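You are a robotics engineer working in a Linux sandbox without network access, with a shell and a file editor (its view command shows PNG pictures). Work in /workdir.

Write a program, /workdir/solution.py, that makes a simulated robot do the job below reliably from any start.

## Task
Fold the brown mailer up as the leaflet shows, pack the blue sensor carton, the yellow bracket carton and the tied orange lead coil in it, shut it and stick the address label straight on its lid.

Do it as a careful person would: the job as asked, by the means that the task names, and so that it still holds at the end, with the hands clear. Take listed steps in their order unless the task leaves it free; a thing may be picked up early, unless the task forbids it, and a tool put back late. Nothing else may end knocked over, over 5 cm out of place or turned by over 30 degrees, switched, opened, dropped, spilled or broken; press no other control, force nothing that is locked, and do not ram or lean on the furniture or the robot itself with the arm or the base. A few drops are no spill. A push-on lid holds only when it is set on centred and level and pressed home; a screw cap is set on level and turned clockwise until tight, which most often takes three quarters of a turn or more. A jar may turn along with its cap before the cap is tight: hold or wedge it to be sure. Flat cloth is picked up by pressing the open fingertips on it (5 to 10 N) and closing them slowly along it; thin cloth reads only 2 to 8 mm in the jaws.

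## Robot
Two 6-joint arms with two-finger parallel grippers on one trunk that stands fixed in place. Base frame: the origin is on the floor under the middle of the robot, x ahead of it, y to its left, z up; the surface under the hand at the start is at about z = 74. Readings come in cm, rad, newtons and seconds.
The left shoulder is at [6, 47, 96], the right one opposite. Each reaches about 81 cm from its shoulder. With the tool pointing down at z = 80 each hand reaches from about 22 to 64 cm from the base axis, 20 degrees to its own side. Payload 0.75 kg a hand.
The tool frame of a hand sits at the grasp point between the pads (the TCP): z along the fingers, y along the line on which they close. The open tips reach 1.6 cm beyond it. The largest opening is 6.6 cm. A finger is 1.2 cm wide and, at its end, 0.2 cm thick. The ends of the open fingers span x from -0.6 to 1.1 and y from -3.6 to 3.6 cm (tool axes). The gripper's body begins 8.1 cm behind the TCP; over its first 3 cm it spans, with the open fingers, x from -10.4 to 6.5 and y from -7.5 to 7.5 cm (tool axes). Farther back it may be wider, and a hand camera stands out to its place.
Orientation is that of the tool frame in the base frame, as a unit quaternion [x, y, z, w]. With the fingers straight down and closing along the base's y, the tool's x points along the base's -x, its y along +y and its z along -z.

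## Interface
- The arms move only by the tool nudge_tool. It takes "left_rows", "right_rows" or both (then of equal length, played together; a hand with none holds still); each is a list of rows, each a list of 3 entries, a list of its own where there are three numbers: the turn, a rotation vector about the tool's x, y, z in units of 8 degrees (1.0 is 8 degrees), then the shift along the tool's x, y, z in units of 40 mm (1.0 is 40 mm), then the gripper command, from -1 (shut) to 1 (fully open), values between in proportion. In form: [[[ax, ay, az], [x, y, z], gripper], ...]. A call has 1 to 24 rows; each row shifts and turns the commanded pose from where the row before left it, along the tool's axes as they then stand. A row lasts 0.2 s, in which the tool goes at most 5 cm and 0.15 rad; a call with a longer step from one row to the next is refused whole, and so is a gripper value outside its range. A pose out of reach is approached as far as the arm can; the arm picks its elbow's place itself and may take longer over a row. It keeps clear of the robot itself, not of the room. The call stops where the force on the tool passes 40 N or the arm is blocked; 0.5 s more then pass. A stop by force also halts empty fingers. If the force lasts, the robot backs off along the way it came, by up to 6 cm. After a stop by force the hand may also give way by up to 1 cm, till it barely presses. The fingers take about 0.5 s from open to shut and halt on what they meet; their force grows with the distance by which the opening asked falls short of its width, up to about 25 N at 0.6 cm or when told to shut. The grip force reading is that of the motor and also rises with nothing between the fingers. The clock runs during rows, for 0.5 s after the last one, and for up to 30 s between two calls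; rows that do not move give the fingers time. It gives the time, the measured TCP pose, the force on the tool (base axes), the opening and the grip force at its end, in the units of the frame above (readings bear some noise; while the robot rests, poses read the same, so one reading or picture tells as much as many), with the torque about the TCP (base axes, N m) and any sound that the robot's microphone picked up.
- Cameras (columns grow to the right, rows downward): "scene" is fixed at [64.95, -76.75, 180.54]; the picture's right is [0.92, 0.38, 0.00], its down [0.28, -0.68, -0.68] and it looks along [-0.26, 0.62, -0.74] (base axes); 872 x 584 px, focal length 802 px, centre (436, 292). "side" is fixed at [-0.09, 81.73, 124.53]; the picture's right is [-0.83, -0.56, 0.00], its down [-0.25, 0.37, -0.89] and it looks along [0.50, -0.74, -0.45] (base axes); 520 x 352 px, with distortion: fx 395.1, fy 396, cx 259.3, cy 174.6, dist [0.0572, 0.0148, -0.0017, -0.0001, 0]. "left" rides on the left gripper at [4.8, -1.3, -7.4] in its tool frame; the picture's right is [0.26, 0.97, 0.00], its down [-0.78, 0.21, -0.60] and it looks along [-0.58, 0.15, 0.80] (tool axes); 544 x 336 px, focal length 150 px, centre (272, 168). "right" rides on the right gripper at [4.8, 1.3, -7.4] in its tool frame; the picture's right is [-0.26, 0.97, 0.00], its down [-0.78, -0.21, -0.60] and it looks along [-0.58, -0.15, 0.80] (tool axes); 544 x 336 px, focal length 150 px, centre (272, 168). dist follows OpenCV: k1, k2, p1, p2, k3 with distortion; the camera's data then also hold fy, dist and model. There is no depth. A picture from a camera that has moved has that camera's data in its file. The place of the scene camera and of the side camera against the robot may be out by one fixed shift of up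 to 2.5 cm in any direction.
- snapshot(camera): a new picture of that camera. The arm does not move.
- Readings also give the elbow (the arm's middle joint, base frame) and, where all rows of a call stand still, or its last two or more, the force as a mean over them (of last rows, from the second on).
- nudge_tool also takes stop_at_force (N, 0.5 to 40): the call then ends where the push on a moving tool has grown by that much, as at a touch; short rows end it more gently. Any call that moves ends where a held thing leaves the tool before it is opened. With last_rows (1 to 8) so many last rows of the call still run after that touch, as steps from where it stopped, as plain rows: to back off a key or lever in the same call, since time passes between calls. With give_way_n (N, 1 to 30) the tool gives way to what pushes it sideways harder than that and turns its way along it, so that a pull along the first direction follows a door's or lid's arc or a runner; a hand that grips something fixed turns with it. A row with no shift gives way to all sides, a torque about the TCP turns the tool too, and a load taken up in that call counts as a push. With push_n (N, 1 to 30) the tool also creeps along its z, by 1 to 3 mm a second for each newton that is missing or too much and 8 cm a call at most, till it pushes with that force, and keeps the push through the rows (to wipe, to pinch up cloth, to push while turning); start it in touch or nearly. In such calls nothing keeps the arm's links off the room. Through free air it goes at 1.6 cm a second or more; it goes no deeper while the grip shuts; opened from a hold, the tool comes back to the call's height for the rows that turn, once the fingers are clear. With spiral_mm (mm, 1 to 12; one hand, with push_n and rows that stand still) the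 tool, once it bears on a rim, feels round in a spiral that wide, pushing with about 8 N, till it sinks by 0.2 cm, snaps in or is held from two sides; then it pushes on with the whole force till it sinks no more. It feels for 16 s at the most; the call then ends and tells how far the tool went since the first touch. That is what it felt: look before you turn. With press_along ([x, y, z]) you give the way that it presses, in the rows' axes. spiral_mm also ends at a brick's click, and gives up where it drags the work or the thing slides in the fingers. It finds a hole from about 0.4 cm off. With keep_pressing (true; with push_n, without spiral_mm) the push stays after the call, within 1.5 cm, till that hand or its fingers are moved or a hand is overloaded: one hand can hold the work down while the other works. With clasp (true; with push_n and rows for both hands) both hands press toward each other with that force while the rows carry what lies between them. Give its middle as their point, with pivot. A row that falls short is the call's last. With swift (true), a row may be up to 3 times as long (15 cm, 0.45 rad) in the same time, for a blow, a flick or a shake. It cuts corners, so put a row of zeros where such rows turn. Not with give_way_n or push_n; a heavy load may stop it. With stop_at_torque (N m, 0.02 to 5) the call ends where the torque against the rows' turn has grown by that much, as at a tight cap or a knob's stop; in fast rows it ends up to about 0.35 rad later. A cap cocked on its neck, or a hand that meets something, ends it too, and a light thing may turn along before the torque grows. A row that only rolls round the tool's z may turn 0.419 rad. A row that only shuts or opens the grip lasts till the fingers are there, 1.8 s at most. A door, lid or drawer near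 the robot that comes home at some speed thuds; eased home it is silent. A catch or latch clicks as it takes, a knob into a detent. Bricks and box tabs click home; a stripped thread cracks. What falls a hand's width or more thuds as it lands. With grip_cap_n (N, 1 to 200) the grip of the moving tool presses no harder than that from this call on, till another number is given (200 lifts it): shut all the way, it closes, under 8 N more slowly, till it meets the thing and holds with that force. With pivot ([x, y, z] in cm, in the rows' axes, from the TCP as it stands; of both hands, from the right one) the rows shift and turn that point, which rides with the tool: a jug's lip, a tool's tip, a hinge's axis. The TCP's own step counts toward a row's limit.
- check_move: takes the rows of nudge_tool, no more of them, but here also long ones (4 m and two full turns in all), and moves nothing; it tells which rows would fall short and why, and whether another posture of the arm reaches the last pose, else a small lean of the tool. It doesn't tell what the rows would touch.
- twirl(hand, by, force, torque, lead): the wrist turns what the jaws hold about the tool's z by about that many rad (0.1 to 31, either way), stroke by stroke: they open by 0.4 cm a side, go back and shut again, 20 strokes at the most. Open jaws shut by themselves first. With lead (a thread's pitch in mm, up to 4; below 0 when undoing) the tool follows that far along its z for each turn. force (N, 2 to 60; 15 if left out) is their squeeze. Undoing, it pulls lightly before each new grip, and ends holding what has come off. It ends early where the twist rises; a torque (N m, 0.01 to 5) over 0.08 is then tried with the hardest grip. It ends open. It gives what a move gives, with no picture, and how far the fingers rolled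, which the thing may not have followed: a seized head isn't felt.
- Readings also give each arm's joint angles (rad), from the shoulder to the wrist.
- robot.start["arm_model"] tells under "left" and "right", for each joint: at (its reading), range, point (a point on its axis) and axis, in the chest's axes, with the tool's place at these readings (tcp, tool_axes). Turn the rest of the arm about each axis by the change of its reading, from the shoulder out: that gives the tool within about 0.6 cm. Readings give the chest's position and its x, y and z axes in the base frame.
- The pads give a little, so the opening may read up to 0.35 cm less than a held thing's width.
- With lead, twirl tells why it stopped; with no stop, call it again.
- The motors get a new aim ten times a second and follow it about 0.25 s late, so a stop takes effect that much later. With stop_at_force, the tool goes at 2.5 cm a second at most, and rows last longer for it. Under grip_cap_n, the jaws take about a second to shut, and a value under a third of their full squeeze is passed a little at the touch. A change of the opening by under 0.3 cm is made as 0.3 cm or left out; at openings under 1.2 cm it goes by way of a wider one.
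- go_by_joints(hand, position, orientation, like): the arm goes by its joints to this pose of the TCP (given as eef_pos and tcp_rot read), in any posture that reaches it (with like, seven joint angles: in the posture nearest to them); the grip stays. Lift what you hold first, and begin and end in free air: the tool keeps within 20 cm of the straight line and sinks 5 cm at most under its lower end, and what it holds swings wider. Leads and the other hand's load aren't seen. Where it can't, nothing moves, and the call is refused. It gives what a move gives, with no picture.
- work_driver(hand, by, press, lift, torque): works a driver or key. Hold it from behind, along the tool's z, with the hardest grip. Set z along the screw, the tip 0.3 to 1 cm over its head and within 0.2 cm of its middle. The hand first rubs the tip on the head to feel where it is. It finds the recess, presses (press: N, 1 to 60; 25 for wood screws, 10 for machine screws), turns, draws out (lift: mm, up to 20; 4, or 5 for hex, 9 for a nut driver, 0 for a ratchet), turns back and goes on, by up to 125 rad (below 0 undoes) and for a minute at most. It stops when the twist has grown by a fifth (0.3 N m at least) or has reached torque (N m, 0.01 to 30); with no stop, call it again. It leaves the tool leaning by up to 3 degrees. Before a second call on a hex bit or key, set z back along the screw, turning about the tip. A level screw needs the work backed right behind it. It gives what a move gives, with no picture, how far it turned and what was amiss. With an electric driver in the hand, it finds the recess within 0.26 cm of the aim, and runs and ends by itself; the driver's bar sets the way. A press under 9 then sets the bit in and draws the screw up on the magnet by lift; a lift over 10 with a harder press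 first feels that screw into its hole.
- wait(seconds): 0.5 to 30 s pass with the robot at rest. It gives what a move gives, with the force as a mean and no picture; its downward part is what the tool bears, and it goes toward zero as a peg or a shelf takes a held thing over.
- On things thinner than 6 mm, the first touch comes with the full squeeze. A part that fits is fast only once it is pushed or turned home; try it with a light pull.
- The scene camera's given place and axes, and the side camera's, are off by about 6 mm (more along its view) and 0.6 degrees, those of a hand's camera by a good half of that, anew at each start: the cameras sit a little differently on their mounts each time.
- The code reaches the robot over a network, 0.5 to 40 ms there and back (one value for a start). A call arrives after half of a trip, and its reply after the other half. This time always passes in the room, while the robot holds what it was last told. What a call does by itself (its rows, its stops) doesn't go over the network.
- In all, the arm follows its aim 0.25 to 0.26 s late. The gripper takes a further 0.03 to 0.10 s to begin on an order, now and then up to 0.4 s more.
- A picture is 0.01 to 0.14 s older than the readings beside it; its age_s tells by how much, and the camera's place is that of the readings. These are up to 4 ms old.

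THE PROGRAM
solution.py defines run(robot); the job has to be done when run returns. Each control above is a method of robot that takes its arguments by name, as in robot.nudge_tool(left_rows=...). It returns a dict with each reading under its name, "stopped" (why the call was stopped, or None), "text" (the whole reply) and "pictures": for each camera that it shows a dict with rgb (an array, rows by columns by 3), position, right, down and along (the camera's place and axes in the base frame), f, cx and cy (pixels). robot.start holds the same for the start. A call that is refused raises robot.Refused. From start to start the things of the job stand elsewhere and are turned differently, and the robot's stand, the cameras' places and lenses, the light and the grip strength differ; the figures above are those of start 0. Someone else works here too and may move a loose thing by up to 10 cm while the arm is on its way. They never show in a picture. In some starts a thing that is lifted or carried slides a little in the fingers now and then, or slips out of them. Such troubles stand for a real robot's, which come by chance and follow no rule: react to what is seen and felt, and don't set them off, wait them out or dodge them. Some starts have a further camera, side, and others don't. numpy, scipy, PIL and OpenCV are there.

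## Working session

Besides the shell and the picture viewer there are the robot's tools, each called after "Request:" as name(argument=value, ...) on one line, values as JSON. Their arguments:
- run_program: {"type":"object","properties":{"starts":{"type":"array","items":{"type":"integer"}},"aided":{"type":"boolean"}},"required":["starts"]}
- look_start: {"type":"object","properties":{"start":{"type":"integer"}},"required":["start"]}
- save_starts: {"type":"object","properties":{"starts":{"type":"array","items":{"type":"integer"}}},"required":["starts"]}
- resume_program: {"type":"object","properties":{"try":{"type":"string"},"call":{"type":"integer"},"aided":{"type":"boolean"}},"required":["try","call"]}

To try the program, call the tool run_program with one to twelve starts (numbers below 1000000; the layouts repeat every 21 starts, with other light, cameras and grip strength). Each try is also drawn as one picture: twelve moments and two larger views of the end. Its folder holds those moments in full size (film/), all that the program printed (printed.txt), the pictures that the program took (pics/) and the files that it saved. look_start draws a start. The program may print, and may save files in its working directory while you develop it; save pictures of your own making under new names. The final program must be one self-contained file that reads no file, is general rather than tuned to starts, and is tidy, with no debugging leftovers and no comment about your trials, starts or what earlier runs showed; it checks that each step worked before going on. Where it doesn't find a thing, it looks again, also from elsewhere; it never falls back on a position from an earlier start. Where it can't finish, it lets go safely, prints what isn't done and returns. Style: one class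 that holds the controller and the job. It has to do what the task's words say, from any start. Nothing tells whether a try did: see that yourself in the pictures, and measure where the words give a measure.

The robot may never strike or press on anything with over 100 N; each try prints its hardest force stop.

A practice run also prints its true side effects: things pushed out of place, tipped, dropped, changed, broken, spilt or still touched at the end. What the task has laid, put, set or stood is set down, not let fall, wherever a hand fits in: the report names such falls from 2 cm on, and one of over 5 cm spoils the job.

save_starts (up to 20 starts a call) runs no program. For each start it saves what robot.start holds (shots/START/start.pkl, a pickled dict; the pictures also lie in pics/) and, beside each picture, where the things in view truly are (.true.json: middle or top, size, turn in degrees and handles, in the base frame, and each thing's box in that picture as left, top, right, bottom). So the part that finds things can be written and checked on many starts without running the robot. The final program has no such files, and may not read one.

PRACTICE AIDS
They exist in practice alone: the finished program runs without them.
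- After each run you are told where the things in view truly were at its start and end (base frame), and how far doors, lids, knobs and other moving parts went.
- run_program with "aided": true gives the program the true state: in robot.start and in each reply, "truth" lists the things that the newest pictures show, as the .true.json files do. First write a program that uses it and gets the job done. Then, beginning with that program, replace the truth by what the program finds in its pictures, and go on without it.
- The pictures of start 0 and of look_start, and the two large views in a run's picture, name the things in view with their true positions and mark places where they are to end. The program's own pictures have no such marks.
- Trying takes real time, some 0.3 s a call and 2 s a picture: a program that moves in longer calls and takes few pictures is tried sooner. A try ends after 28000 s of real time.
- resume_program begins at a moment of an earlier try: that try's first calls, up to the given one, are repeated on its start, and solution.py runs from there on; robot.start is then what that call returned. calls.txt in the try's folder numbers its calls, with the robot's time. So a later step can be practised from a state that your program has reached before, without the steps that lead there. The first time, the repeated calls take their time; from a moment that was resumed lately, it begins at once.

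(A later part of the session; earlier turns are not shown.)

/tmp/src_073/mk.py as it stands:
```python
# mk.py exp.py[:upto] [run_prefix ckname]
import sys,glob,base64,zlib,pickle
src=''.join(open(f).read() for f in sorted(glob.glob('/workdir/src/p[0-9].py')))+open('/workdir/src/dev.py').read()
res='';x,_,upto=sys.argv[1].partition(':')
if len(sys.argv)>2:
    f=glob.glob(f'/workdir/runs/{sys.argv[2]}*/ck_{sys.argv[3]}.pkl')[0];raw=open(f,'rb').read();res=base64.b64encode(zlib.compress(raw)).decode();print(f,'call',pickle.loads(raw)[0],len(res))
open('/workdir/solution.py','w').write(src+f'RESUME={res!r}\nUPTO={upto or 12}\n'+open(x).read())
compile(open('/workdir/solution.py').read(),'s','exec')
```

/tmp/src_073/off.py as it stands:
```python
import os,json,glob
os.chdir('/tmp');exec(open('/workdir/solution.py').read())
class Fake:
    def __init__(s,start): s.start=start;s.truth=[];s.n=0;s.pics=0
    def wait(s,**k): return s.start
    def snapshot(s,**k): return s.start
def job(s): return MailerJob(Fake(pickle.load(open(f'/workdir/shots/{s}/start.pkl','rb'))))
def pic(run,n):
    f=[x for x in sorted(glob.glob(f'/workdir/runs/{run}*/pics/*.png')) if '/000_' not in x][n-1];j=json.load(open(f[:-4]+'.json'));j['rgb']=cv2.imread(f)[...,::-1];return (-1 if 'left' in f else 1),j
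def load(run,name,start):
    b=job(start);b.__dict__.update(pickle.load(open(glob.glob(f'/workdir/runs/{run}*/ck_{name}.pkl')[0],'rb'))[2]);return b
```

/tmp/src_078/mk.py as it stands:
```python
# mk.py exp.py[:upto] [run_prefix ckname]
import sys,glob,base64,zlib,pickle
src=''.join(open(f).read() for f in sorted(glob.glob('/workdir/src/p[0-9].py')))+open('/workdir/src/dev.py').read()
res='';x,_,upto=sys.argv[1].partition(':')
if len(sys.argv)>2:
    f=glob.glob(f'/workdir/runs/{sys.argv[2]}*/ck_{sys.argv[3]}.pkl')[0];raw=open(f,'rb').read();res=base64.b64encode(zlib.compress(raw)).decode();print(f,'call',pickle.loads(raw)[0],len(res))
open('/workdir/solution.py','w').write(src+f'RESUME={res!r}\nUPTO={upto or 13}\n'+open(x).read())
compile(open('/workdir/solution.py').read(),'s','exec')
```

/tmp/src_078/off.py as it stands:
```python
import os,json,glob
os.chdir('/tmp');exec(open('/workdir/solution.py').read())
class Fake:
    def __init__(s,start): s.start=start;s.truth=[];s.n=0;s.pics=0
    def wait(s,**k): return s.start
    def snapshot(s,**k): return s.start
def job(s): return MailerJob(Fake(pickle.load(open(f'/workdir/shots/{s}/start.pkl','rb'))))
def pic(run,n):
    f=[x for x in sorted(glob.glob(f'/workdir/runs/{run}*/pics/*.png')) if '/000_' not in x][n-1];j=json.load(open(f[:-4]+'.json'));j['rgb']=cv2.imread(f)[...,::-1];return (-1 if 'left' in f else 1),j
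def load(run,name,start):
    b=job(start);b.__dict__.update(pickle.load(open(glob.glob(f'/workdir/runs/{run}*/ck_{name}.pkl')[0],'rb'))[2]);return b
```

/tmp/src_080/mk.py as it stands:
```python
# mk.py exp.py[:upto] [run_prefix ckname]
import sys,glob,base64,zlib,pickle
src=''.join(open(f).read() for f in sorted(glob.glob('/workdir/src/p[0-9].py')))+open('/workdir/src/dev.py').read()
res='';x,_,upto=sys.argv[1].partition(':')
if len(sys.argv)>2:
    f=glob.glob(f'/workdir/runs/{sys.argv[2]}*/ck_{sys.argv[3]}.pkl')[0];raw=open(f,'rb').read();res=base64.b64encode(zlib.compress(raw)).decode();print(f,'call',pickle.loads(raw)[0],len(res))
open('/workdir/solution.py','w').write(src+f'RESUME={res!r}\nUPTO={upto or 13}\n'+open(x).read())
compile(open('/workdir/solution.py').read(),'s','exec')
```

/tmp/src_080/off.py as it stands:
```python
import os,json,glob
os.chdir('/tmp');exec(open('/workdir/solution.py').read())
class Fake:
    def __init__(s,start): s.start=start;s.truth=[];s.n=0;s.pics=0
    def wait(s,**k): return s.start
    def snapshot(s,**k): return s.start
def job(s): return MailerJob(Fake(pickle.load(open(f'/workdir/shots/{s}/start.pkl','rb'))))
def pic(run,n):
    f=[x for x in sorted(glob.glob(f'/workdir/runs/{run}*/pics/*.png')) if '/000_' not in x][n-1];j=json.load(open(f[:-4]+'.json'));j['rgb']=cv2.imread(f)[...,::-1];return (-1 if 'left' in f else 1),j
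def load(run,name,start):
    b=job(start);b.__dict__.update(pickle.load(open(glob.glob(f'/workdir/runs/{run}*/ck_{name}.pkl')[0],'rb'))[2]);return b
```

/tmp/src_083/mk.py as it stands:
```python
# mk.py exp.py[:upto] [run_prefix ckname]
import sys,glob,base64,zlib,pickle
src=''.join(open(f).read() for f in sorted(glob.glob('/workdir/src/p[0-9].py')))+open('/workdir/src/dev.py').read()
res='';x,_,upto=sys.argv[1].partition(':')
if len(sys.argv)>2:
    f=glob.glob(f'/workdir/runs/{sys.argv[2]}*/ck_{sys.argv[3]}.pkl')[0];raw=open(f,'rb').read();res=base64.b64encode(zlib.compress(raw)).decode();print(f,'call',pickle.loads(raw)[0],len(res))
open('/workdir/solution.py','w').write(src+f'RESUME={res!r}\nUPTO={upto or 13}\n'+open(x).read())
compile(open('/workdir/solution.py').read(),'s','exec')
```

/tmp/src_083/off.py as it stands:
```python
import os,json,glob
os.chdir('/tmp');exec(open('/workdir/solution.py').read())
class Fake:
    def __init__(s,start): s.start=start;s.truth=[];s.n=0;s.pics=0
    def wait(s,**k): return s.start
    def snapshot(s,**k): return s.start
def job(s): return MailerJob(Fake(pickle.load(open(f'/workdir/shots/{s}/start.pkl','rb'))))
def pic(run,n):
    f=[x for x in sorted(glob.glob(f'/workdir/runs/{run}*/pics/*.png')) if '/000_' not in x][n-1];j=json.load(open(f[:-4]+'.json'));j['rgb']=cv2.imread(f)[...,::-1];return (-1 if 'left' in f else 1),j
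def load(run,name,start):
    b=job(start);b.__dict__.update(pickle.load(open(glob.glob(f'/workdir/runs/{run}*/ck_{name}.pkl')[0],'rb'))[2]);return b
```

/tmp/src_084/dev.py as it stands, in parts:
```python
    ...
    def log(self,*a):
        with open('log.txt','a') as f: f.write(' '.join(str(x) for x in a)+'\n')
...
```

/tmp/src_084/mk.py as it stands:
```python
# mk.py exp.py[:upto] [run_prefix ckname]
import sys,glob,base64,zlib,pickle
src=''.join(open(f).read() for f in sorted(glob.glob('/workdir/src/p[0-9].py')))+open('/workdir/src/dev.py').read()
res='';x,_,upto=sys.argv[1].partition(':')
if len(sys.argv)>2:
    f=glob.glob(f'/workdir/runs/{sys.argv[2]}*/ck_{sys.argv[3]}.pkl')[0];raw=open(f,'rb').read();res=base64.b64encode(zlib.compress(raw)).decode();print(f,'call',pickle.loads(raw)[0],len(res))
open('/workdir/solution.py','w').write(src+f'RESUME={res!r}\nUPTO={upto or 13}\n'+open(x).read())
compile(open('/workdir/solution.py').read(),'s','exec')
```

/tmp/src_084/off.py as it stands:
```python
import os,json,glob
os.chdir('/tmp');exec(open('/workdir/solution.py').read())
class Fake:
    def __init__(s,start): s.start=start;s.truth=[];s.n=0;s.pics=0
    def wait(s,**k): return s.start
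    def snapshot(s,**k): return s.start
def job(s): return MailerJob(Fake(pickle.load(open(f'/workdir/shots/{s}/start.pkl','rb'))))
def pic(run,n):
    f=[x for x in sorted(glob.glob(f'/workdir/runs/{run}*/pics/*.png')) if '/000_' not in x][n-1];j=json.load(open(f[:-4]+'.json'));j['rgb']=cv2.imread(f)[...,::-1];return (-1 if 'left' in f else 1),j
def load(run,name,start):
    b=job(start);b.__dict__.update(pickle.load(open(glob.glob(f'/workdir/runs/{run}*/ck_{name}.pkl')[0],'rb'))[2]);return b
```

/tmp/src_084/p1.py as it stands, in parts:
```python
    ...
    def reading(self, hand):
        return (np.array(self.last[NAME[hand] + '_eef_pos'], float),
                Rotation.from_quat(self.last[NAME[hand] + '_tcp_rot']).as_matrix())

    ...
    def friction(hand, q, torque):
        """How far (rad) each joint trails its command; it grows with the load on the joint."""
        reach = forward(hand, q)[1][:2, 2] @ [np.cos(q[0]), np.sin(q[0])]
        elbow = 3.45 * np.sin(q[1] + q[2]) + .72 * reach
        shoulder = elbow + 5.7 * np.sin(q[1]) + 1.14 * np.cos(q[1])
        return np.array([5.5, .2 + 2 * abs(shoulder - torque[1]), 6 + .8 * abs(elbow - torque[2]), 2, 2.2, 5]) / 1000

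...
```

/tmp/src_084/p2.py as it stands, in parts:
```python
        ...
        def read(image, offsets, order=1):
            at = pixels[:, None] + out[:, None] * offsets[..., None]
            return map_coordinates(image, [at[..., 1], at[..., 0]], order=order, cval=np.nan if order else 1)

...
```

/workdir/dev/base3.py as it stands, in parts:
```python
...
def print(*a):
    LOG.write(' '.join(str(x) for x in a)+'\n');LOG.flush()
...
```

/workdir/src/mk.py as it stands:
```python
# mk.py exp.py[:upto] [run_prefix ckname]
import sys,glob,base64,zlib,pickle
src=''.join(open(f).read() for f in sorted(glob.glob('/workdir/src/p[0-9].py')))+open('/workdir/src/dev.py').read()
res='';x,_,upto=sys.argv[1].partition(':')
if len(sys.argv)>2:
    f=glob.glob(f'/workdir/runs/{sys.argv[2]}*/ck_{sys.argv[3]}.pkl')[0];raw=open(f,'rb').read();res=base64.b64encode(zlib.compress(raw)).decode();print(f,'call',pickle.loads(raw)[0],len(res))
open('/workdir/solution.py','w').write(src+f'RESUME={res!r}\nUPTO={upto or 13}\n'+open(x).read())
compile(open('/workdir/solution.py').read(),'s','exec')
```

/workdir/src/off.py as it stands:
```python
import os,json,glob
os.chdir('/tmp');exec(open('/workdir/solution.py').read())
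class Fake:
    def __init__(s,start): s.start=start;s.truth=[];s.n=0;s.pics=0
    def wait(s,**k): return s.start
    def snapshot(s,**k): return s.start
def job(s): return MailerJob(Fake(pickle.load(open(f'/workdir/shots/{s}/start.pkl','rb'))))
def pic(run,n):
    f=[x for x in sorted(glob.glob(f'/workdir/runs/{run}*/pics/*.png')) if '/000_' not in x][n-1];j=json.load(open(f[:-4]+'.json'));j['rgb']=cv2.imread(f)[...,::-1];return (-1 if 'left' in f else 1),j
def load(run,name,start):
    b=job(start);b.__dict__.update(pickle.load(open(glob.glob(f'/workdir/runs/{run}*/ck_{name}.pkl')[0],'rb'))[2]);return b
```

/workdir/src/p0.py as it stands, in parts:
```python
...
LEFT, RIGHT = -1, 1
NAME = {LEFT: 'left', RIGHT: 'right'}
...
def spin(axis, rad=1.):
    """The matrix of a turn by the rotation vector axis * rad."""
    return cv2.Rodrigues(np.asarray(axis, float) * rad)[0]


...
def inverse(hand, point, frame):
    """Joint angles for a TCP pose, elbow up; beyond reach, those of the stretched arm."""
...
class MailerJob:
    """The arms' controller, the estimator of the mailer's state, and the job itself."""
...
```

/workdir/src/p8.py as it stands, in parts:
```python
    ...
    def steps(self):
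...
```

```bash
cd /workdir; cat /tmp/r.py; cat > /tmp/j1.py <<'EOF'
import sys,pickle,glob
exec(open('/workdir/src/off.py').read())
# replay commands, compare commanded joints with read joints
def recs(run):
    f=open(glob.glob(f'/workdir/runs/{run}*/rec.pkl')[0],'rb');out=[]
    while 1:
        try: out.append(pickle.load(f))
        except EOFError: return out
run,st,ck=sys.argv[1],int(sys.argv[2]),sys.argv[3]
n0,_,d=pickle.load(open(glob.glob(f'/workdir/runs/{run}*/ck_{ck}.pkl')[0],'rb'))
hand=LEFT;cmd=d['command'][hand];print('lag',d['lag'][hand]*1000,'heading',d['heading'][hand])
prev=None
for n,name,kw,out in recs(run):
    if n<=n0 or name!='nudge_tool' or 'left_rows' not in kw: continue
    p,R=cmd
    for tw,sh,g in kw['left_rows']:
        p=p+R@np.array(sh)*4;R=R@spin(np.radians(np.array(tw)*8))
    rd=np.array(out['left_eef_pos']),Rotation.from_quat(out['left_tcp_rot']).as_matrix()
    cmd=rd if out['stopped'] else (p,R)
    qc,q=inverse(hand,p,R),inverse(hand,*rd)
    print(n,'q',q.round(2),'cmd-q',((qc-q)*1000).round(),'dq',((q-prev)*1000).round() if prev is not None else '', 'fr',(MailerJob.friction(hand,q,np.zeros(6))*1000).round(),out['stopped'] or '')
    prev=q
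EOF
python3 /tmp/j1.py 088 82 wings
```

```text
import pickle,sys,glob
f=open(glob.glob(f'/workdir/runs/{sys.argv[1]}*')[0]+'/rec.pkl','rb');a,b=int(sys.argv[2]),int(sys.argv[3])
while 1:
    try:n,name,kw,o=pickle.load(f)
    except EOFError:break
    if a<=n<=b:
        print(n,name,{k:(len(v) if isinstance(v,list) else v) for k,v in kw.items()},*[(k[:1]+k.split('_')[-1][:5],v) for k,v in o.items() if k.split('_',1)[-1] in('eef_pos','force') and (k.split('_')[0]+'_rows' in kw)],o.get('stopped') and o['stopped'][:90],[(k,v) for k,v in o.items() if 'reach' in k])
lag [[ -1.87 -11.83  -9.66 -26.13   4.37   1.32]
 [ -3.72  -4.77  -8.18 -27.81   2.46   3.2 ]] heading [ 1.  1. -1. -1.  1.  1.]
433 q [-0.99  0.58  1.29  0.14  1.22  0.48] cmd-q [  9.   0. -24. -19.   4.  -2.] dq  fr [ 6. 15.  9.  2.  2.  5.] 
436 q [-1.    0.58  1.32  0.14  1.18  0.47] cmd-q [ -4.   3. -31. -23.  17.   2.] dq [ -4.   2.  29.   5. -40. -12.] fr [ 6. 15.  9.  2.  2.  5.] 
439 q [-1.01  0.58  1.36  0.18  1.14  0.43] cmd-q [ -4. -22. -25. -13.  10.  -1.] dq [-17.  -4.  38.  39. -48. -38.] fr [ 6. 15.  9.  2.  2.  5.] 
442 q [-1.03  0.58  1.39  0.24  1.09  0.39] cmd-q [  1. -22. -22. -14.   8.  -2.] dq [-19.  -0.  32.  53. -48. -41.] fr [ 6. 15.  9.  2.  2.  5.] 
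445 q [-1.05  0.58  1.43  0.29  1.03  0.33] cmd-q [  6.   3. -35. -19.  18.  10.] dq [-17.   1.  43.  60. -56. -57.] fr [ 6. 15.  9.  2.  2.  5.] 
448 q [-1.06  0.59  1.45  0.35  1.    0.29] cmd-q [  5.  -1. -26. -11.   9.   2.] dq [-11.   7.  19.  51. -32. -42.] fr [ 6. 15.  9.  2.  2.  5.] 
451 q [-1.08  0.59  1.47  0.42  0.96  0.23] cmd-q [ 11.  -2. -29. -22.  11.  14.] dq [-16.   7.  26.  72. -36. -63.] fr [ 6. 15.  9.  2.  2.  5.] 
454 q [-1.09  0.59  1.49  0.47  0.94  0.19] cmd-q [ 12.   2. -26. -11.   3.   6.] dq [ -9.   0.  15.  52. -20. -45.] fr [ 6. 15.  8.  2.  2.  5.] stopped in row 2 (left hand): the held thing left the tool; the commanded pose is now the measured one
455 q [-1.09  0.59  1.48  0.46  0.95  0.19] cmd-q [ 11.   3. -15.   1.  -4.  -1.] dq [  1.  -1. -11. -12.   7.   7.] fr [ 6. 15.  9.  2.  2.  5.] 
458 q [-1.11  0.59  1.52  0.58  0.91  0.07] cmd-q [ 2.  2.  0.  4. -2. -3.] dq [ -26.    1.   38.  122.  -44. -127.] fr [ 6. 15.  8.  2.  2.  5.] 
461 q [-1.14  0.59  1.55  0.7   0.89 -0.06] cmd-q [  1.  11.   9.  13.  -8. -10.] dq [ -33.    0.   36.  123.  -19. -130.] fr [ 6. 15.  8.  2.  2.  5.] 
464 q [-1.18  0.61  1.59  0.85  0.87 -0.21] cmd-q [ 7. 14.  6.  4. -2. -3.] dq [ -38.   14.   39.  143.  -14. -148.] fr [ 6. 14.  8.  2.  2.  5.] 
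467 q [-1.22  0.63  1.62  0.98  0.89 -0.36] cmd-q [11. 14.  7. -3. -2.  1.] dq [ -34.   25.   27.  138.   16. -143.] fr [ 6. 14.  8.  2.  2.  5.] 
```

```bash
cd /workdir; grep -h -E " tuck l tip| wedge l tip" runs/08[0-6]*/log.txt | awk '/tuck/{t=$0} /wedge/{print t; print $0}' | sed -E 's/.*(tuck|wedge) l tip/\1/' | cut -c1-70 | paste - - | head -60
```

```text
tuck [-1.   5.8 19.7] err [ 0.   0.  -0.2] F [ 0.  1. -0.] gap 0.21 22	wedge [-0.9 -4.1  5.8] err [ 0.2 -0.2 -0. ] F [ 1. -1.  4.] gap 3.78 2
tuck [-1.4  5.9 19.4] err [-0.3  0.3 -0.6] F [ 6.  5. -1.] gap 0.18 33	wedge [-0.7 -4.1  6. ] err [ 0.3 -0.1  0.2] F [-0. -3.  5.] gap 3.92 1
tuck [-1.3  6.2 19.6] err [-0.2  0.1 -0.3] F [-6. -6.  0.] gap 0.2 21.	wedge [-0.4 -4.1  6.3] err [ 0.6 -0.1  0.5] F [-1. -2.  5.] gap 3.98 2
tuck [-1.   5.7 19.3] err [-0.  -0.1 -0.6] F [-0. -0. -0.] gap 0.18 33	wedge [-0.7 -4.2  5.8] err [ 0.3 -0.3 -0.1] F [-1. -2.  4.] gap 3.76 1
tuck [-1.1  5.9 19.4] err [-0.1  0.1 -0.5] F [ 5.  7. -1.] gap 0.18 32	wedge [-0.8 -4.1  5.7] err [ 0.2 -0.2 -0.1] F [ 2. -1.  5.] gap 3.84 3
tuck [-1.3  5.7 19.6] err [-0.3 -0.1 -0.3] F [-5. -5.  1.] gap 0.18 26	wedge [-0.4 -4.2  6.3] err [ 0.6 -0.2  0.5] F [ 0. -2.  4.] gap 3.93 2
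tuck [-1.1  6.  19.6] err [-0.1  0.1 -0.3] F [4. 6. 1.] gap 0.18 33.5	wedge [-0.8 -4.2  5.9] err [ 0.2 -0.3  0.1] F [-0. -2.  4.] gap 3.78 1
tuck [-1.3  5.7 19.2] err [-0.2 -0.1 -0.7] F [ 2.  1. -0.] gap 0.18 32	wedge [-0.8 -4.3  5.8] err [ 0.3 -0.3 -0. ] F [ 1. -2.  4.] gap 3.78 1
tuck [-1.   5.8 19.9] err [0.  0.1 0. ] F [3. 1. 0.] gap 0.18 32.1	wedge [-0.9 -4.6  5.8] err [ 0.1 -0.6 -0. ] F [ 2. -0.  4.] gap 3.75 2
tuck [-1.   5.9 19.8] err [-0.   0.1 -0.2] F [2. 3. 6.] gap 0.18 32.8	wedge [-0.8 -4.   5.8] err [ 0.2 -0.   0. ] F [-1. -2.  3.] gap 3.91 1
tuck [-1.2  6.1 19.5] err [-0.2  0.2 -0.4] F [6. 6. 0.] gap 0.18 32.6	wedge [-0.7 -4.2  5.9] err [ 0.3 -0.2  0.1] F [ 2. -1.  5.] gap 3.96 1
tuck [-1.2  6.  19.8] err [-0.2  0.1 -0.2] F [3. 2. 5.] gap 0.17 31.2	wedge [-0.6 -3.9  6.2] err [0.4 0.  0.4] F [-0. -1.  2.] gap 3.92 1.5
tuck [-1.2  5.9 19.2] err [-0.2  0.1 -0.7] F [ 3.  3. -0.] gap 0.17 33	wedge [-0.7 -4.1  5.9] err [ 0.3 -0.2  0. ] F [-1. -3.  4.] gap 3.77 2
tuck [-1.1  5.9 19.8] err [-0.1  0.  -0.1] F [4. 4. 1.] gap 0.2 22.9	wedge [-0.8 -3.7  6.4] err [0.2 0.2 0.6] F [-2. -3.  8.] gap 3.87 4.2
tuck [-1.2  5.9 19.6] err [-0.2  0.1 -0.3] F [ 2.  3. -0.] gap 0.19 27	wedge [-0.8 -4.3  6. ] err [ 0.2 -0.3  0.2] F [ 1. -2.  4.] gap 3.94 1
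tuck [-1.2  6.2 20. ] err [-0.1  0.3  0. ] F [4. 5. 0.] gap 0.18 33.0	wedge [-0.7 -4.3  6.2] err [ 0.3 -0.3  0.4] F [-0. -3.  4.] gap 3.91 0
tuck [-1.1  6.1 19.9] err [-0.1  0.3 -0. ] F [-0. -1.  0.] gap 0.19 32	wedge [-0.5 -4.   6.2] err [ 0.5 -0.   0.4] F [ 0. -3.  4.] gap 3.84 1
tuck [-1.3  6.  19.6] err [-0.3  0.2 -0.3] F [ 5.  4. -0.] gap 0.2 23.	wedge [-0.6 -4.1  6.1] err [ 0.4 -0.1  0.3] F [ 1. -2.  4.] gap 3.92 0
tuck [-1.3  6.1 19.6] err [-0.3  0.3 -0.3] F [1. 0. 0.] gap 0.2 26.2	wedge [-1.  -3.8  5.7] err [ 0.   0.1 -0.1] F [ 1. -0.  4.] gap 3.77 2
tuck [-1.4  6.  19.7] err [-0.4  0.1 -0.3] F [4. 5. 0.] gap 0.16 32.7	wedge [-0.9 -4.   6.1] err [ 0.2 -0.   0.3] F [ 0. -3.  5.] gap 3.92 1
tuck [-1.   5.6 19.3] err [-0.  -0.2 -0.7] F [-3. -2.  1.] gap 0.17 33	wedge [-0.6 -4.8  5.7] err [ 0.3 -0.8 -0.1] F [ 0. -3.  4.] gap 3.75 1
tuck [-1.2  6.  19.5] err [-0.1  0.2 -0.4] F [3. 3. 0.] gap 0.17 32.8	wedge [-0.8 -4.   6. ] err [ 0.2 -0.1  0.2] F [ 2. -2.  4.] gap 3.86 3
tuck [-1.4  6.  19.7] err [-0.4  0.2 -0.2] F [-5. -4.  0.] gap 0.19 32	wedge [-0.4 -4.4  6.4] err [ 0.5 -0.4  0.5] F [ 0. -1.  4.] gap 3.72 1
tuck [-1.2  6.1 19.5] err [-0.2  0.2 -0.4] F [ 4.  5. -0.] gap 0.17 32	wedge [-0.7 -4.   6. ] err [ 0.3 -0.   0.2] F [ 0. -2.  3.] gap 3.88 1
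tuck [-1.3  5.3 19.2] err [-0.3 -0.5 -0.7] F [-3. -2.  0.] gap 0.21 21	wedge [-0.2 -4.2  6.3] err [ 0.7 -0.2  0.5] F [-1. -2.  5.] gap 3.93 1
tuck [-1.1  6.1 19.6] err [-0.   0.  -0.3] F [-3. -4.  1.] gap 0.18 32	wedge [-0.7 -4.2  6. ] err [ 0.3 -0.3  0.2] F [-1. -3.  5.] gap 3.76 3
tuck [-1.2  5.9 19.7] err [-0.2  0.1 -0.2] F [-0. -1. -0.] gap 0.19 22	wedge [-0.9 -4.3  5.9] err [ 0.1 -0.3  0.1] F [ 0. -1.  5.] gap 3.88 2
tuck [-1.4  6.1 19.4] err [-0.4  0.2 -0.5] F [6. 6. 1.] gap 0.19 30.2	wedge [-0.7 -4.2  6. ] err [ 0.3 -0.2  0.1] F [ 1. -2.  5.] gap 3.94 2
tuck [-1.3  5.9 19.8] err [-0.3  0.1 -0.1] F [-6. -6. -1.] gap 0.18 28	wedge [-0.6 -3.9  6.2] err [0.4 0.1 0.4] F [-1. -3.  4.] gap 3.92 1.3
tuck [-1.2  6.1 19.5] err [-0.2  0.2 -0.4] F [ 0.  0. -1.] gap 0.19 32	wedge [-0.9 -4.2  5.7] err [ 0.2 -0.2 -0.2] F [ 1. -2.  3.] gap 3.75 1
tuck [-1.3  6.  19.4] err [-0.3  0.1 -0.5] F [ 5.  5. -1.] gap 0.19 32	wedge [-0.7 -4.2  5.8] err [ 0.3 -0.2  0. ] F [ 1. -2.  5.] gap 3.92 1
tuck [-1.3  6.2 19.7] err [-0.3  0.4 -0.2] F [ 4.  6. -0.] gap 0.17 32	wedge [-0.8 -4.3  5.7] err [ 0.3 -0.2 -0. ] F [ 1. -2.  6.] gap 3.95 2
tuck [-1.2  5.9 19.3] err [-0.2  0.1 -0.6] F [5. 5. 0.] gap 0.17 33.0	wedge [-1.1 -4.2  5.6] err [-0.1 -0.2 -0.2] F [1. 0. 4.] gap 3.95 2.3
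tuck [-1.3  6.  19.4] err [-0.2  0.2 -0.5] F [4. 3. 0.] gap 0.17 33.5	wedge [-0.9 -4.1  5.9] err [ 0.2 -0.1  0.1] F [ 3. -0.  3.] gap 3.81 3
tuck [-0.9  5.3 18.8] err [ 0.1 -0.6 -1.1] F [2. 3. 0.] gap 0.19 24.0	wedge [-0.1 -5.   6.5] err [ 0.8 -0.9  0.7] F [-0. -4.  6.] gap 4.0 2.
tuck [-0.9  5.3 18.8] err [ 0.1 -0.6 -1.1] F [2. 3. 0.] gap 0.19 24.0	wedge [ 0.1 -5.1  6.5] err [ 1.  -1.   0.7] F [-1. -4.  7.] gap 4.08 3
tuck [-0.9  5.3 18.8] err [ 0.1 -0.6 -1.1] F [2. 3. 0.] gap 0.19 24.0	wedge [ 0.2 -4.7  6.5] err [ 1.1 -0.6  0.8] F [-2. -7.  9.] gap 4.05 3
```

```bash
cd /workdir; grep -n -E "!!!|SWEPT|^##" runs/086_start82/log.txt | cut -c1-200; cat > /tmp/j2.py <<'EOF'
import sys,pickle,glob
exec(open('/workdir/src/off.py').read())
def recs(run):
    f=open(glob.glob(f'/workdir/runs/{run}*/rec.pkl')[0],'rb');out=[]
    while 1:
        try: out.append(pickle.load(f))
        except EOFError: return out
run=sys.argv[1]
for f in sorted(glob.glob(f'/workdir/runs/{run}*/ck_s*.pkl'),key=lambda f:(f.split('/')[3],int(f.split('_s')[-1][:-4]))):
    n,_,d=pickle.load(open(f,'rb'))
    print(f.split('/')[3],f.split('_')[-1][:-4],n,'L',(d['lag'][-1].mean(0)*1000).round(),'R',(d['lag'][1].mean(0)*1000).round())
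EOF
python3 /tmp/j2.py 086_start82; python3 /tmp/j2.py 086 | grep s13
```

```text
1:## 0 find the blank and the goods
20:## 1 move the goods aside
46:## 2 lay the blank square
78:## 3 raise the back wall
99:## 4 raise the front wall
121:## 5 fold the left ears in
129:## 6 fold the right ears in
137:## 7 lock the left wall
150:## 8 lock the right wall
163:## 9 pack the goods
220:## 10 crease the tuck
227:## 11 shut the lid
240:!!! stopped in row 14 (left hand): the held thing left the tool; the commanded pose is now the measured one []
282:## 12 stick the label on
086_start82 s1 23 L [ -1. -15.  -8. -18.   1.   4.] R [ 1. -3. -4. -5.  0.  6.]
086_start82 s2 62 L [ -2. -18.  -4. -24.  -4.   5.] R [ 1. -3. -4. -5.  0.  6.]
086_start82 s3 141 L [ -3.  -7.  -3. -26.   1.   8.] R [-0. -2. -3. -0.  2.  2.]
086_start82 s4 191 L [ -1.  -9.  -3. -28.   3.  10.] R [-1. -5.  1. -4.  0.  4.]
086_start82 s5 234 L [ -4.  -9.  -4. -32.   4.   7.] R [ 1. -7.  2. -5. -0.  8.]
086_start82 s6 255 L [ -2.  -6.  -5. -33.   3.  11.] R [ 1. -8.  3. -6. -2.  2.]
086_start82 s7 275 L [  1.  -7.  -4. -28.   2.  10.] R [-0. -8.  3. -9. -2. -2.]
086_start82 s8 302 L [ -4.  -6.  -6. -24.   8.   5.] R [  2.  -9.   3. -11.  -3.   3.]
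086_start82 s9 332 L [ -5.  -9.  -6. -27.   1.   7.] R [  4.  -6.  -0. -10.   1.   5.]
086_start82 s10 403 L [ -5.  -4.  -3. -27.   1.   3.] R [  4.  -6.  -0. -10.   1.   5.]
086_start82 s11 414 L [ -5.  -4.  -3. -27.   1.   3.] R [  3.  -5.  -4. -12.   3.   8.]
086_start82 s12 508 L [-3. -6.  4. -6. -3. -8.] R [-2. -3. -3. -5. -3.  5.]
086_start66 s13 488 L [  1.  -2. -10.  -4.   3.  -3.] R [ 17. -12.  -2. -15.  13.   9.]
086_start73 s13 501 L [ -3.  -5.   3. -10.  -9.   2.] R [  2.   0.  -5. -14.  -2.  12.]
086_start74 s13 500 L [ -0. -12.   1. -10.  -7.   4.] R [-1. -8.  5. 10. -0.  4.]
086_start75 s13 479 L [ -1. -11.  -8.   0.   6.  -6.] R [-1. -8.  3.  9. -6.  1.]
086_start76 s13 442 L [  2. -10.   4. -11.  -2.   4.] R [-2. -5.  0. -3.  2.  5.]
086_start77 s13 428 L [  0. -17.   6. -10.   3.  -3.] R [-1. -1. -3. -4. -2.  5.]
086_start78 s13 462 L [  2. -14.  14. -18.  -6.  12.] R [ 14. -15.   2.  -7.   3.   9.]
086_start79 s13 504 L [  4.   1.  -4. -20.  -0.   5.] R [  1.  -4.   8.   7. -10.   7.]
086_start80 s13 433 L [  2. -12.   8. -11.  -6.   4.] R [  4. -13.   3.   9.   5.  -5.]
```

```bash
cd /workdir/src; cat > xg.py <<'EOF'
def experiment(b):
    for hand in NAME:
        n=NAME[hand];b.log([k for k in b.last if k.startswith(n)]);b.log(n,b.last[n+'_eef_pos'],b.last[n+'_tcp_rot'],b.last[n+'_joint angles'])
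        pos,rot=b.last[n+'_eef_pos'],b.last[n+'_tcp_rot'];b.command[hand]=b.reading(hand)
        b.last=dict(b.robot.go_by_joints(hand=n,position=list(pos),orientation=list(rot),like=list(b.last[n+'_joint angles'])),pictures=b.robot.start['pictures'])
        b.log(b.last['text'][:300].replace('\n',' | '));b.log(n,b.last['time'],b.last[n+'_eef_pos'],b.last[n+'_tcp_rot'],b.last[n+'_joint angles'])
    for i,(what,step) in list(enumerate(b.steps()))[:3]:
        b.log('##',i,what);step();b.ck('s%d'%(i+1))
EOF
python3 mk.py xg.py
```

```text
(no output)
```

Request:
run_program(starts=[82,78,66], aided=true)

```text
start 82: the program ran to its end; ended at 171 s after 123 calls; force stops 0; side effects: none; picture: runs/089_start82/film.png
truly, at the start (base frame, cm): brown mailer middle [42.2, -5.2, 74.1], turned 49.0 degrees; blue sensor carton middle [68.8, 41.1, 74.9], turned 21.0 degrees; brown mailer inside top [41.9, -4.9, 74.3], turned 49.0 degrees; yellow bracket carton middle [67.5, 26.2, 74.9], turned -79.0 degrees; tied orange lead coil middle [46.2, 22.8, 74.8], turned -129.0 degrees; address label middle [42.8, -34.0, 81.5], turned -102.0 degrees; brown mailer left outer wall middle [34.2, -14.4, 74.1], turned to -0.0 degrees (shut 90.0, open 0.0); brown mailer left back ear middle [28.3, -8.3, 74.1], turned to 0.0 degrees (shut 90.0, open 0.0); brown mailer left wall top middle [32.1, -16.9, 74.1], turned to 0.0 degrees (shut 90.0, open 0.0); brown mailer back wall middle [35.8, 0.4, 74.1], turned to -0.0 degrees (shut 90.0, open 0.0); brown mailer left inner wall middle [30.0, -19.3, 74.1], turned to 0.0 degrees (shut 90.0, open 0.0); brown mailer left front ear middle [41.1, -19.4, 74.1], turned to -0.0 degrees (shut 90.0, open 0.0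); brown mailer left lid wing middle [22.6, -1.8, 74.1], turned to 0.0 degrees (shut 90.0, open 0.0); brown mailer front wall middle [48.7, -10.8, 74.1], turned to 0.0 degrees (shut 90.0, open 0.0); brown mailer lid middle [29.4, 5.9, 74.1], turned to -0.0 degrees (shut 90.0, open 0.0); brown mailer right back ear middle [43.4, 9.0, 74.1], turned to 0.0 degrees (shut 90.0, open 0.0)
truly, at the end (base frame, cm): brown mailer middle [35.7, 8.9, 74.2], turned -87.0 degrees; blue sensor carton middle [68.8, 41.1, 74.9], turned 21.0 degrees; brown mailer inside top [36.1, 9.0, 74.3], turned -87.0 degrees; yellow bracket carton middle [49.8, 48.3, 74.9], turned 68.0 degrees; tied orange lead coil middle [39.1, 48.3, 74.8], turned 14.0 degrees; address label middle [42.8, -34.0, 81.5], turned -102.0 degrees; brown mailer left inner wall middle [34.8, 27.6, 74.1], turned to 0.1 degrees (shut 90.0, open 0.0); brown mailer right inner wall middle [36.6, -9.7, 74.2], turned to 0.1 degrees (shut 90.0, open 0.0); brown mailer left wall top middle [34.9, 24.4, 74.2], turned to -0.1 degrees (shut 90.0, open 0.0); brown mailer right wall top middle [36.4, -6.5, 74.2], turned to -0.1 degrees (shut 90.0, open 0.0); brown mailer right outer wall middle [36.3, -3.3, 74.2], turned to 0.0 degrees (shut 90.0, open 0.0); brown mailer left outer wall middle [35.1, 21.2, 74.2], turned to 0.0 degrees (shut 90.0, open 0.0); brown mailer left back ear middle [43.5, 20.8, 74.2], turned to 0.3 degrees (shut 90.0, open 0.0); brown mailer right back ear middle [44.6, -2.1, 74.2], turned to 0.5 degrees (shut 90.0, open 0.0); brown mailer right front ear middle [27.8, -2.9, 74.2], turned to 0.5 degrees (shut 90.0, open 0.0); brown mailer left front ear middle [26.7, 20.0, 74.2], turned to 0.3 degrees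 (shut 90.0, open 0.0)
truly, parts that move: brown mailer left outer wall turns from 90 (shut) to 0 (open) degrees: -0 at the start, -0 to 0.1 on the way, 0 at the end; brown mailer left back ear turns from 90 (shut) to 0 (open) degrees: 0 at the start, 0 to 0.3 on the way, 0.3 at the end; brown mailer left wall top turns from 90 (shut) to 0 (open) degrees: 0 at the start, -0.2 to 0 on the way, -0.1 at the end; brown mailer back wall turns from 90 (shut) to 0 (open) degrees: -0 at the start, -0.1 to -0 on the way, -0.1 at the end; brown mailer left inner wall turns from 90 (shut) to 0 (open) degrees: 0 at the start, 0 to 0.2 on the way, 0.1 at the end; brown mailer left front ear turns from 90 (shut) to 0 (open) degrees: -0 at the start, -0 to 0.3 on the way, 0.3 at the end; brown mailer left lid wing turns from 90 (shut) to 0 (open) degrees: 0 at the start, -0.1 to 0.3 on the way, 0 at the end; brown mailer front wall turns from 90 (shut) to 0 (open) degrees: 0 at the start, 0 to 0.1 on the way, 0 at the end

start 78: the program ran to its end; ended at 119 s after 85 calls; force stops 0; side effects: none; picture: runs/089_start78/film.png
truly, at the start (base frame, cm): brown mailer middle [31.0, 4.3, 74.1], turned -69.0 degrees; blue sensor carton middle [32.7, 34.2, 74.9], turned -121.0 degrees; brown mailer inside top [31.4, 4.5, 74.3], turned -69.0 degrees; yellow bracket carton middle [51.8, 28.0, 74.9], turned 145.0 degrees; tied orange lead coil middle [43.7, 48.5, 74.8], turned 16.0 degrees; address label middle [33.6, -33.0, 81.5], turned -97.0 degrees; brown mailer right outer wall middle [35.4, -7.1, 74.1], turned to -0.0 degrees (shut 90.0, open 0.0); brown mailer right wall top middle [36.6, -10.1, 74.1], turned to 0.0 degrees (shut 90.0, open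 0.0); brown mailer right back ear middle [43.0, -3.3, 74.1], turned to 0.0 degrees (shut 90.0, open 0.0); brown mailer right inner wall middle [37.8, -13.0, 74.1], turned to 0.0 degrees (shut 90.0, open 0.0); brown mailer right front ear middle [27.3, -9.4, 74.1], turned to -0.0 degrees (shut 90.0, open 0.0); brown mailer back wall middle [39.0, 7.5, 74.1], turned to -0.0 degrees (shut 90.0, open 0.0); brown mailer front wall middle [23.0, 1.2, 74.1], turned to 0.0 degrees (shut 90.0, open 0.0); brown mailer right lid wing middle [50.6, 0.9, 74.1], turned to 0.0 degrees (shut 90.0, open 0.0); brown mailer lid middle [46.8, 10.5, 74.1], turned to -0.0 degrees (shut 90.0, open 0.0); brown mailer left lid wing middle [43.1, 20.2, 74.1], turned to 0.0 degrees (shut 90.0, open 0.0)
truly, at the end (base frame, cm): brown mailer middle [31.7, 8.7, 74.2], turned -87.0 degrees; blue sensor carton middle [33.5, 48.5, 74.9], turned 72.0 degrees; brown mailer inside top [32.1, 8.7, 74.3], turned -87.0 degrees; yellow bracket carton middle [54.4, 48.4, 74.9], turned -109.0 degrees; tied orange lead coil middle [43.7, 48.5, 74.8], turned 16.0 degrees; address label middle [33.6, -33.0, 81.5], turned -97.0 degrees; brown mailer left inner wall middle [30.8, 27.3, 74.1], turned to 0.1 degrees (shut 90.0, open 0.0); brown mailer right inner wall middle [32.7, -10.0, 74.1], turned to 0.1 degrees (shut 90.0, open 0.0); brown mailer left wall top middle [30.9, 24.1, 74.2], turned to -0.1 degrees (shut 90.0, open 0.0); brown mailer right wall top middle [32.6, -6.8, 74.2], turned to -0.2 degrees (shut 90.0, open 0.0); brown mailer right outer wall middle [32.4, -3.6, 74.2], turned to 0.0 degrees (shut 90.0, open 0.0); brown mailer left outer wall middle [31.1, 20.9, 74.2], turned to -0.0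 degrees (shut 90.0, open 0.0); brown mailer left back ear middle [39.5, 20.6, 74.2], turned to 0.1 degrees (shut 90.0, open 0.0); brown mailer right back ear middle [40.8, -2.4, 74.2], turned to 0.0 degrees (shut 90.0, open 0.0); brown mailer right front ear middle [23.9, -3.3, 74.2], turned to 0.0 degrees (shut 90.0, open 0.0); brown mailer left front ear middle [22.7, 19.7, 74.2], turned to 0.0 degrees (shut 90.0, open 0.0)
truly, parts that move: brown mailer right outer wall turns from 90 (shut) to 0 (open) degrees: -0 at the start, -0 to -0 on the way, 0 at the end; brown mailer right wall top turns from 90 (shut) to 0 (open) degrees: 0 at the start, -0.2 to 0 on the way, -0.2 at the end; brown mailer right back ear turns from 90 (shut) to 0 (open) degrees: 0 at the start, 0 to 0 on the way, 0 at the end; brown mailer right inner wall turns from 90 (shut) to 0 (open) degrees: 0 at the start, 0 to 0.2 on the way, 0.1 at the end; brown mailer right front ear turns from 90 (shut) to 0 (open) degrees: -0 at the start, -0 to -0 on the way, 0 at the end; brown mailer back wall turns from 90 (shut) to 0 (open) degrees: -0 at the start, -0 to -0 on the way, -0 at the end; brown mailer front wall turns from 90 (shut) to 0 (open) degrees: 0 at the start, 0 to 0 on the way, 0 at the end; brown mailer right lid wing turns from 90 (shut) to 0 (open) degrees: 0 at the start, 0 to 0 on the way, 0 at the end

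start 66: the program ran to its end; ended at 201 s after 139 calls; force stops 0; side effects: none; picture: runs/089_start66/film.png
truly, at the start (base frame, cm): brown mailer middle [41.2, -1.1, 74.1], turned 37.0 degrees; blue sensor carton middle [43.8, 39.7, 74.9], turned -19.0 degrees; brown mailer inside top [40.9, -0.8, 74.3], turned 37.0 degrees; yellow bracket carton middle [26.4, 31.4, 74.9], turned -159.0 degrees; tied orange lead coil middle [45.8, 26.0, 74.8], turned -19.0 degrees; address label middle [34.9, -35.6, 81.5], turned -73.0 degrees; brown mailer right lid wing middle [39.3, 18.8, 74.1], turned to 0.0 degrees (shut 90.0, open 0.0); brown mailer left outer wall middle [31.3, -8.4, 74.1], turned to -0.0 degrees (shut 90.0, open 0.0); brown mailer left wall top middle [28.7, -10.3, 74.1], turned to 0.0 degrees (shut 90.0, open 0.0); brown mailer left front ear middle [37.0, -14.7, 74.1], turned to -0.0 degrees (shut 90.0, open 0.0); brown mailer left inner wall middle [26.2, -12.2, 74.1], turned to 0.0 degrees (shut 90.0, open 0.0); brown mailer left back ear middle [26.9, -1.2, 74.1], turned to 0.0 degrees (shut 90.0, open 0.0); brown mailer front wall middle [46.2, -7.9, 74.1], turned to 0.0 degrees (shut 90.0, open 0.0); brown mailer back wall middle [36.0, 5.8, 74.1], turned to -0.0 degrees (shut 90.0, open 0.0); brown mailer tuck flap middle [26.3, 19.0, 74.1], turned to -0.0 degrees (shut 90.0, open 0.0); brown mailer right back ear middle [45.4, 12.5, 74.1], turned to 0.0 degrees (shut 90.0, open 0.0)
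truly, at the end (base frame, cm): brown mailer middle [31.3, 9.2, 74.2], turned -88.0 degrees; blue sensor carton middle [43.6, 48.4, 74.9], turned 71.0 degrees; brown mailer inside top [31.7, 9.2, 74.3], turned -88.0 degrees; yellow bracket carton middle [33.0, 48.2, 74.9], turned 73.0 degrees; tied orange lead coil middle [51.0, 56.2, 74.8], turned 119.0 degrees; address label middle [34.9, -35.6, 81.5], turned -73.0 degrees; brown mailer left inner wall middle [30.7, 27.9, 74.1], turned to 0.1 degrees (shut 90.0, open 0.0); brown mailer right inner wall middle [32.0, -9.4, 74.2], turned to 0.1 degrees (shut 90.0, open 0.0); brown mailer left wall top middle [30.8, 24.7, 74.2], turned to -0.1 degrees (shut 90.0, open 0.0); brown mailer right wall top middle [31.9, -6.3, 74.2], turned to -0.1 degrees (shut 90.0, open 0.0); brown mailer left outer wall middle [30.9, 21.5, 74.2], turned to 0.0 degrees (shut 90.0, open 0.0); brown mailer right outer wall middle [31.8, -3.0, 74.2], turned to 0.0 degrees (shut 90.0, open 0.0); brown mailer left back ear middle [39.3, 21.0, 74.2], turned to 0.2 degrees (shut 90.0, open 0.0); brown mailer right back ear middle [40.2, -2.0, 74.2], turned to 0.3 degrees (shut 90.0, open 0.0); brown mailer right front ear middle [23.4, -2.6, 74.2], turned to 0.0 degrees (shut 90.0, open 0.0); brown mailer left front ear middle [22.5, 20.4, 74.2], turned to 0.2 degrees (shut 90.0, open 0.0)
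truly, parts that move: brown mailer right lid wing turns from 90 (shut) to 0 (open) degrees: 0 at the start, 0 to 0.2 on the way, 0.2 at the end; brown mailer left outer wall turns from 90 (shut) to 0 (open) degrees: -0 at the start, -0 to 0.1 on the way, 0 at the end; brown mailer left wall top turns from 90 (shut) to 0 (open) degrees: 0 at the start, -0.2 to 0 on the way, -0.1 at the end; brown mailer left front ear turns from 90 (shut) to 0 (open) degrees: -0 at the start, -0 to 0.2 on the way, 0.2 at the end; brown mailer left inner wall turns from 90 (shut) to 0 (open) degrees: 0 at the start, 0 to 0.2 on the way, 0.1 at the end; brown mailer left back ear turns from 90 (shut) to 0 (open) degrees: 0 at the start, 0 to 0.2 on the way, 0.2 at the end; brown mailer front wall turns from 90 (shut) to 0 (open) degrees: 0 at the start, 0 to 0 on the way, 0 at the end; brown mailer back wall turns from 90 (shut) to 0 (open) degrees: -0 at the start, -0 to -0 on the way, -0 at the end
```

```bash
cd /workdir; for s in 82 78 66; do head -8 runs/089_start$s/log.txt | cut -c1-260| sed -n '2,4p;6,8p'; done; python3 /tmp/j2.py 089;  python3 /tmp/j2.py 086 | grep -E "start(78|66) s[123] "
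```

```text
left [29.54, 74.54, 101.98] [-0.001, 1.0, -0.01, -0.01] [-0.862, 0.037, 0.0, 1.663, -0.002, 1.471, -0.862]
time: 0.8 | left_eef_pos: [29.5, 74.5, 101.74] | left_tcp_rot: [-0.001, 1.0, -0.013, -0.012] | left_force: [0.2, 0.2, 1.2] | left_ft_torque: [-0.03, 0.01, -0.01] | left_finger_gap: 6.59 | left_finger_force: 0.1 | left_joint angles: [-0.862, 0.04, 0.0, 1.665, -
left 0.8 [29.5, 74.5, 101.74] [-0.001, 1.0, -0.013, -0.012] [-0.862, 0.04, 0.0, 1.665, -0.002, 1.473, -0.862]
right [33.95, -9.63, 98.93] [-0.003, 1.0, -0.01, -0.005] [0.93, 0.401, 0.0, 1.248, -0.002, 1.513, 0.923]
time: 1.5 | left_eef_pos: [29.49, 74.49, 101.72] | left_tcp_rot: [-0.001, 1.0, -0.014, -0.012] | left_force: [0.1, 0.4, 2.0] | left_ft_torque: [-0.02, 0.0, -0.02] | left_finger_gap: 6.59 | left_finger_force: 0.0 | left_joint angles: [-0.862, 0.04, 0.0, 1.665, 
right 1.5 [33.93, -9.61, 98.52] [-0.003, 1.0, -0.012, -0.008] [0.93, 0.408, 0.0, 1.251, -0.002, 1.511, 0.923]
left [37.25, 37.6, 105.39] [0.0, 1.0, 0.003, -0.009] [0.291, -0.096, 0.0, 1.702, 0.0, 1.555, 0.291]
time: 0.8 | left_eef_pos: [37.24, 37.61, 105.23] | left_tcp_rot: [0.0, 1.0, 0.004, -0.011] | left_force: [0.5, -0.7, 1.9] | left_ft_torque: [0.02, -0.02, -0.01] | left_finger_gap: 6.61 | left_finger_force: 0.0 | left_joint angles: [0.291, -0.093, 0.0, 1.705, 0
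left 0.8 [37.24, 37.61, 105.23] [0.0, 1.0, 0.004, -0.011] [0.291, -0.093, 0.0, 1.705, 0.002, 1.555, 0.291]
right [34.89, -3.86, 102.98] [-0.005, 1.0, -0.011, -0.008] [0.981, 0.672, 0.0, 0.656, 0.002, 1.841, 0.97]
time: 1.5 | left_eef_pos: [37.23, 37.61, 105.21] | left_tcp_rot: [0.0, 1.0, 0.004, -0.012] | left_force: [-0.1, 0.0, 2.0] | left_ft_torque: [0.01, 0.02, 0.03] | left_finger_gap: 6.61 | left_finger_force: 0.1 | left_joint angles: [0.291, -0.093, 0.0, 1.705, 0.0
right 1.5 [34.87, -3.92, 102.22] [-0.005, 1.0, -0.019, -0.013] [0.981, 0.681, 0.0, 0.668, 0.0, 1.84, 0.97]
left [42.08, 34.75, 97.34] [0.001, 1.0, 0.004, -0.009] [0.328, 0.122, 0.0, 1.71, 0.0, 1.332, 0.325]
time: 0.8 | left_eef_pos: [42.07, 34.73, 97.15] | left_tcp_rot: [0.001, 1.0, 0.004, -0.013] | left_force: [1.2, -0.4, 1.2] | left_ft_torque: [0.0, 0.03, 0.0] | left_finger_gap: 6.6 | left_finger_force: 0.1 | left_joint angles: [0.328, 0.127, 0.0, 1.71, 0.0, 1.
left 0.8 [42.07, 34.73, 97.15] [0.001, 1.0, 0.004, -0.013] [0.328, 0.127, 0.0, 1.71, 0.0, 1.332, 0.325]
right [34.32, -8.04, 102.74] [-0.004, 1.0, -0.008, -0.008] [0.941, 0.461, 0.0, 1.026, 0.003, 1.677, 0.934]
time: 1.5 | left_eef_pos: [42.06, 34.73, 97.13] | left_tcp_rot: [0.001, 1.0, 0.004, -0.013] | left_force: [0.2, -0.1, 2.4] | left_ft_torque: [-0.01, 0.01, -0.05] | left_finger_gap: 6.6 | left_finger_force: 0.0 | left_joint angles: [0.328, 0.127, 0.0, 1.71, 0.0
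right 1.5 [34.32, -8.05, 102.34] [-0.003, 1.0, -0.012, -0.01] [0.941, 0.469, 0.0, 1.028, 0.003, 1.677, 0.934]
089_start66 s1 25 L [ -0. -15.  -8.  -3.   1.  -1.] R [ -1. -18. -10.   3.   3.   1.]
089_start66 s2 82 L [ -2. -19.  -3.  -3.  -5.  -3.] R [ -1. -18. -10.   3.   3.   1.]
089_start66 s3 139 L [  2. -15.  -5.  -1.   3.   1.] R [ -1. -21.  -6.   4.   1.  -4.]
089_start78 s1 27 L [  1. -16.  -6.  -2.  -1.  -2.] R [ -0. -18. -10.   3.   0.  -1.]
089_start78 s2 64 L [ -1. -18.  -8.  -1.  -1.  -2.] R [ -0. -18. -10.   3.   0.  -1.]
089_start78 s3 85 L [  2. -13.  -8.  -3.   1.   0.] R [  1. -20.  -8.   2.   1.  -3.]
089_start82 s1 25 L [ -2. -15.  -8.  -2.  -2.  -2.] R [ -0. -17. -10.   2.  -0.   1.]
089_start82 s2 64 L [ -2. -21.  -5.   1.  -5.  -6.] R [ -0. -17. -10.   2.  -0.   1.]
089_start82 s3 123 L [ -2.  -9.  -5.  -7. -10.  -4.] R [  0. -19.  -9.   7.   2.  -5.]
086_start66 s1 23 L [-1. -7.  2. -1. -2. -4.] R [-1. -1. -6. -2.  3.  1.]
086_start66 s2 79 L [-1. -6.  5. -2. -5.  2.] R [-1. -1. -6. -2.  3.  1.]
086_start66 s3 136 L [ 0.  2.  1. -3.  1.  1.] R [ 11.  -8.   1. -10.  -4.  12.]
086_start78 s1 25 L [ 2. -7.  5. -2. -4.  1.] R [ 1. -1. -6. -4.  4.  6.]
086_start78 s2 62 L [ 1. -7.  6. -0. -4.  2.] R [ 1. -1. -6. -4.  4.  6.]
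086_start78 s3 83 L [ 5. -3.  4. -7. -0.  9.] R [ 2.  2. -5. -5. -3. 10.]
```

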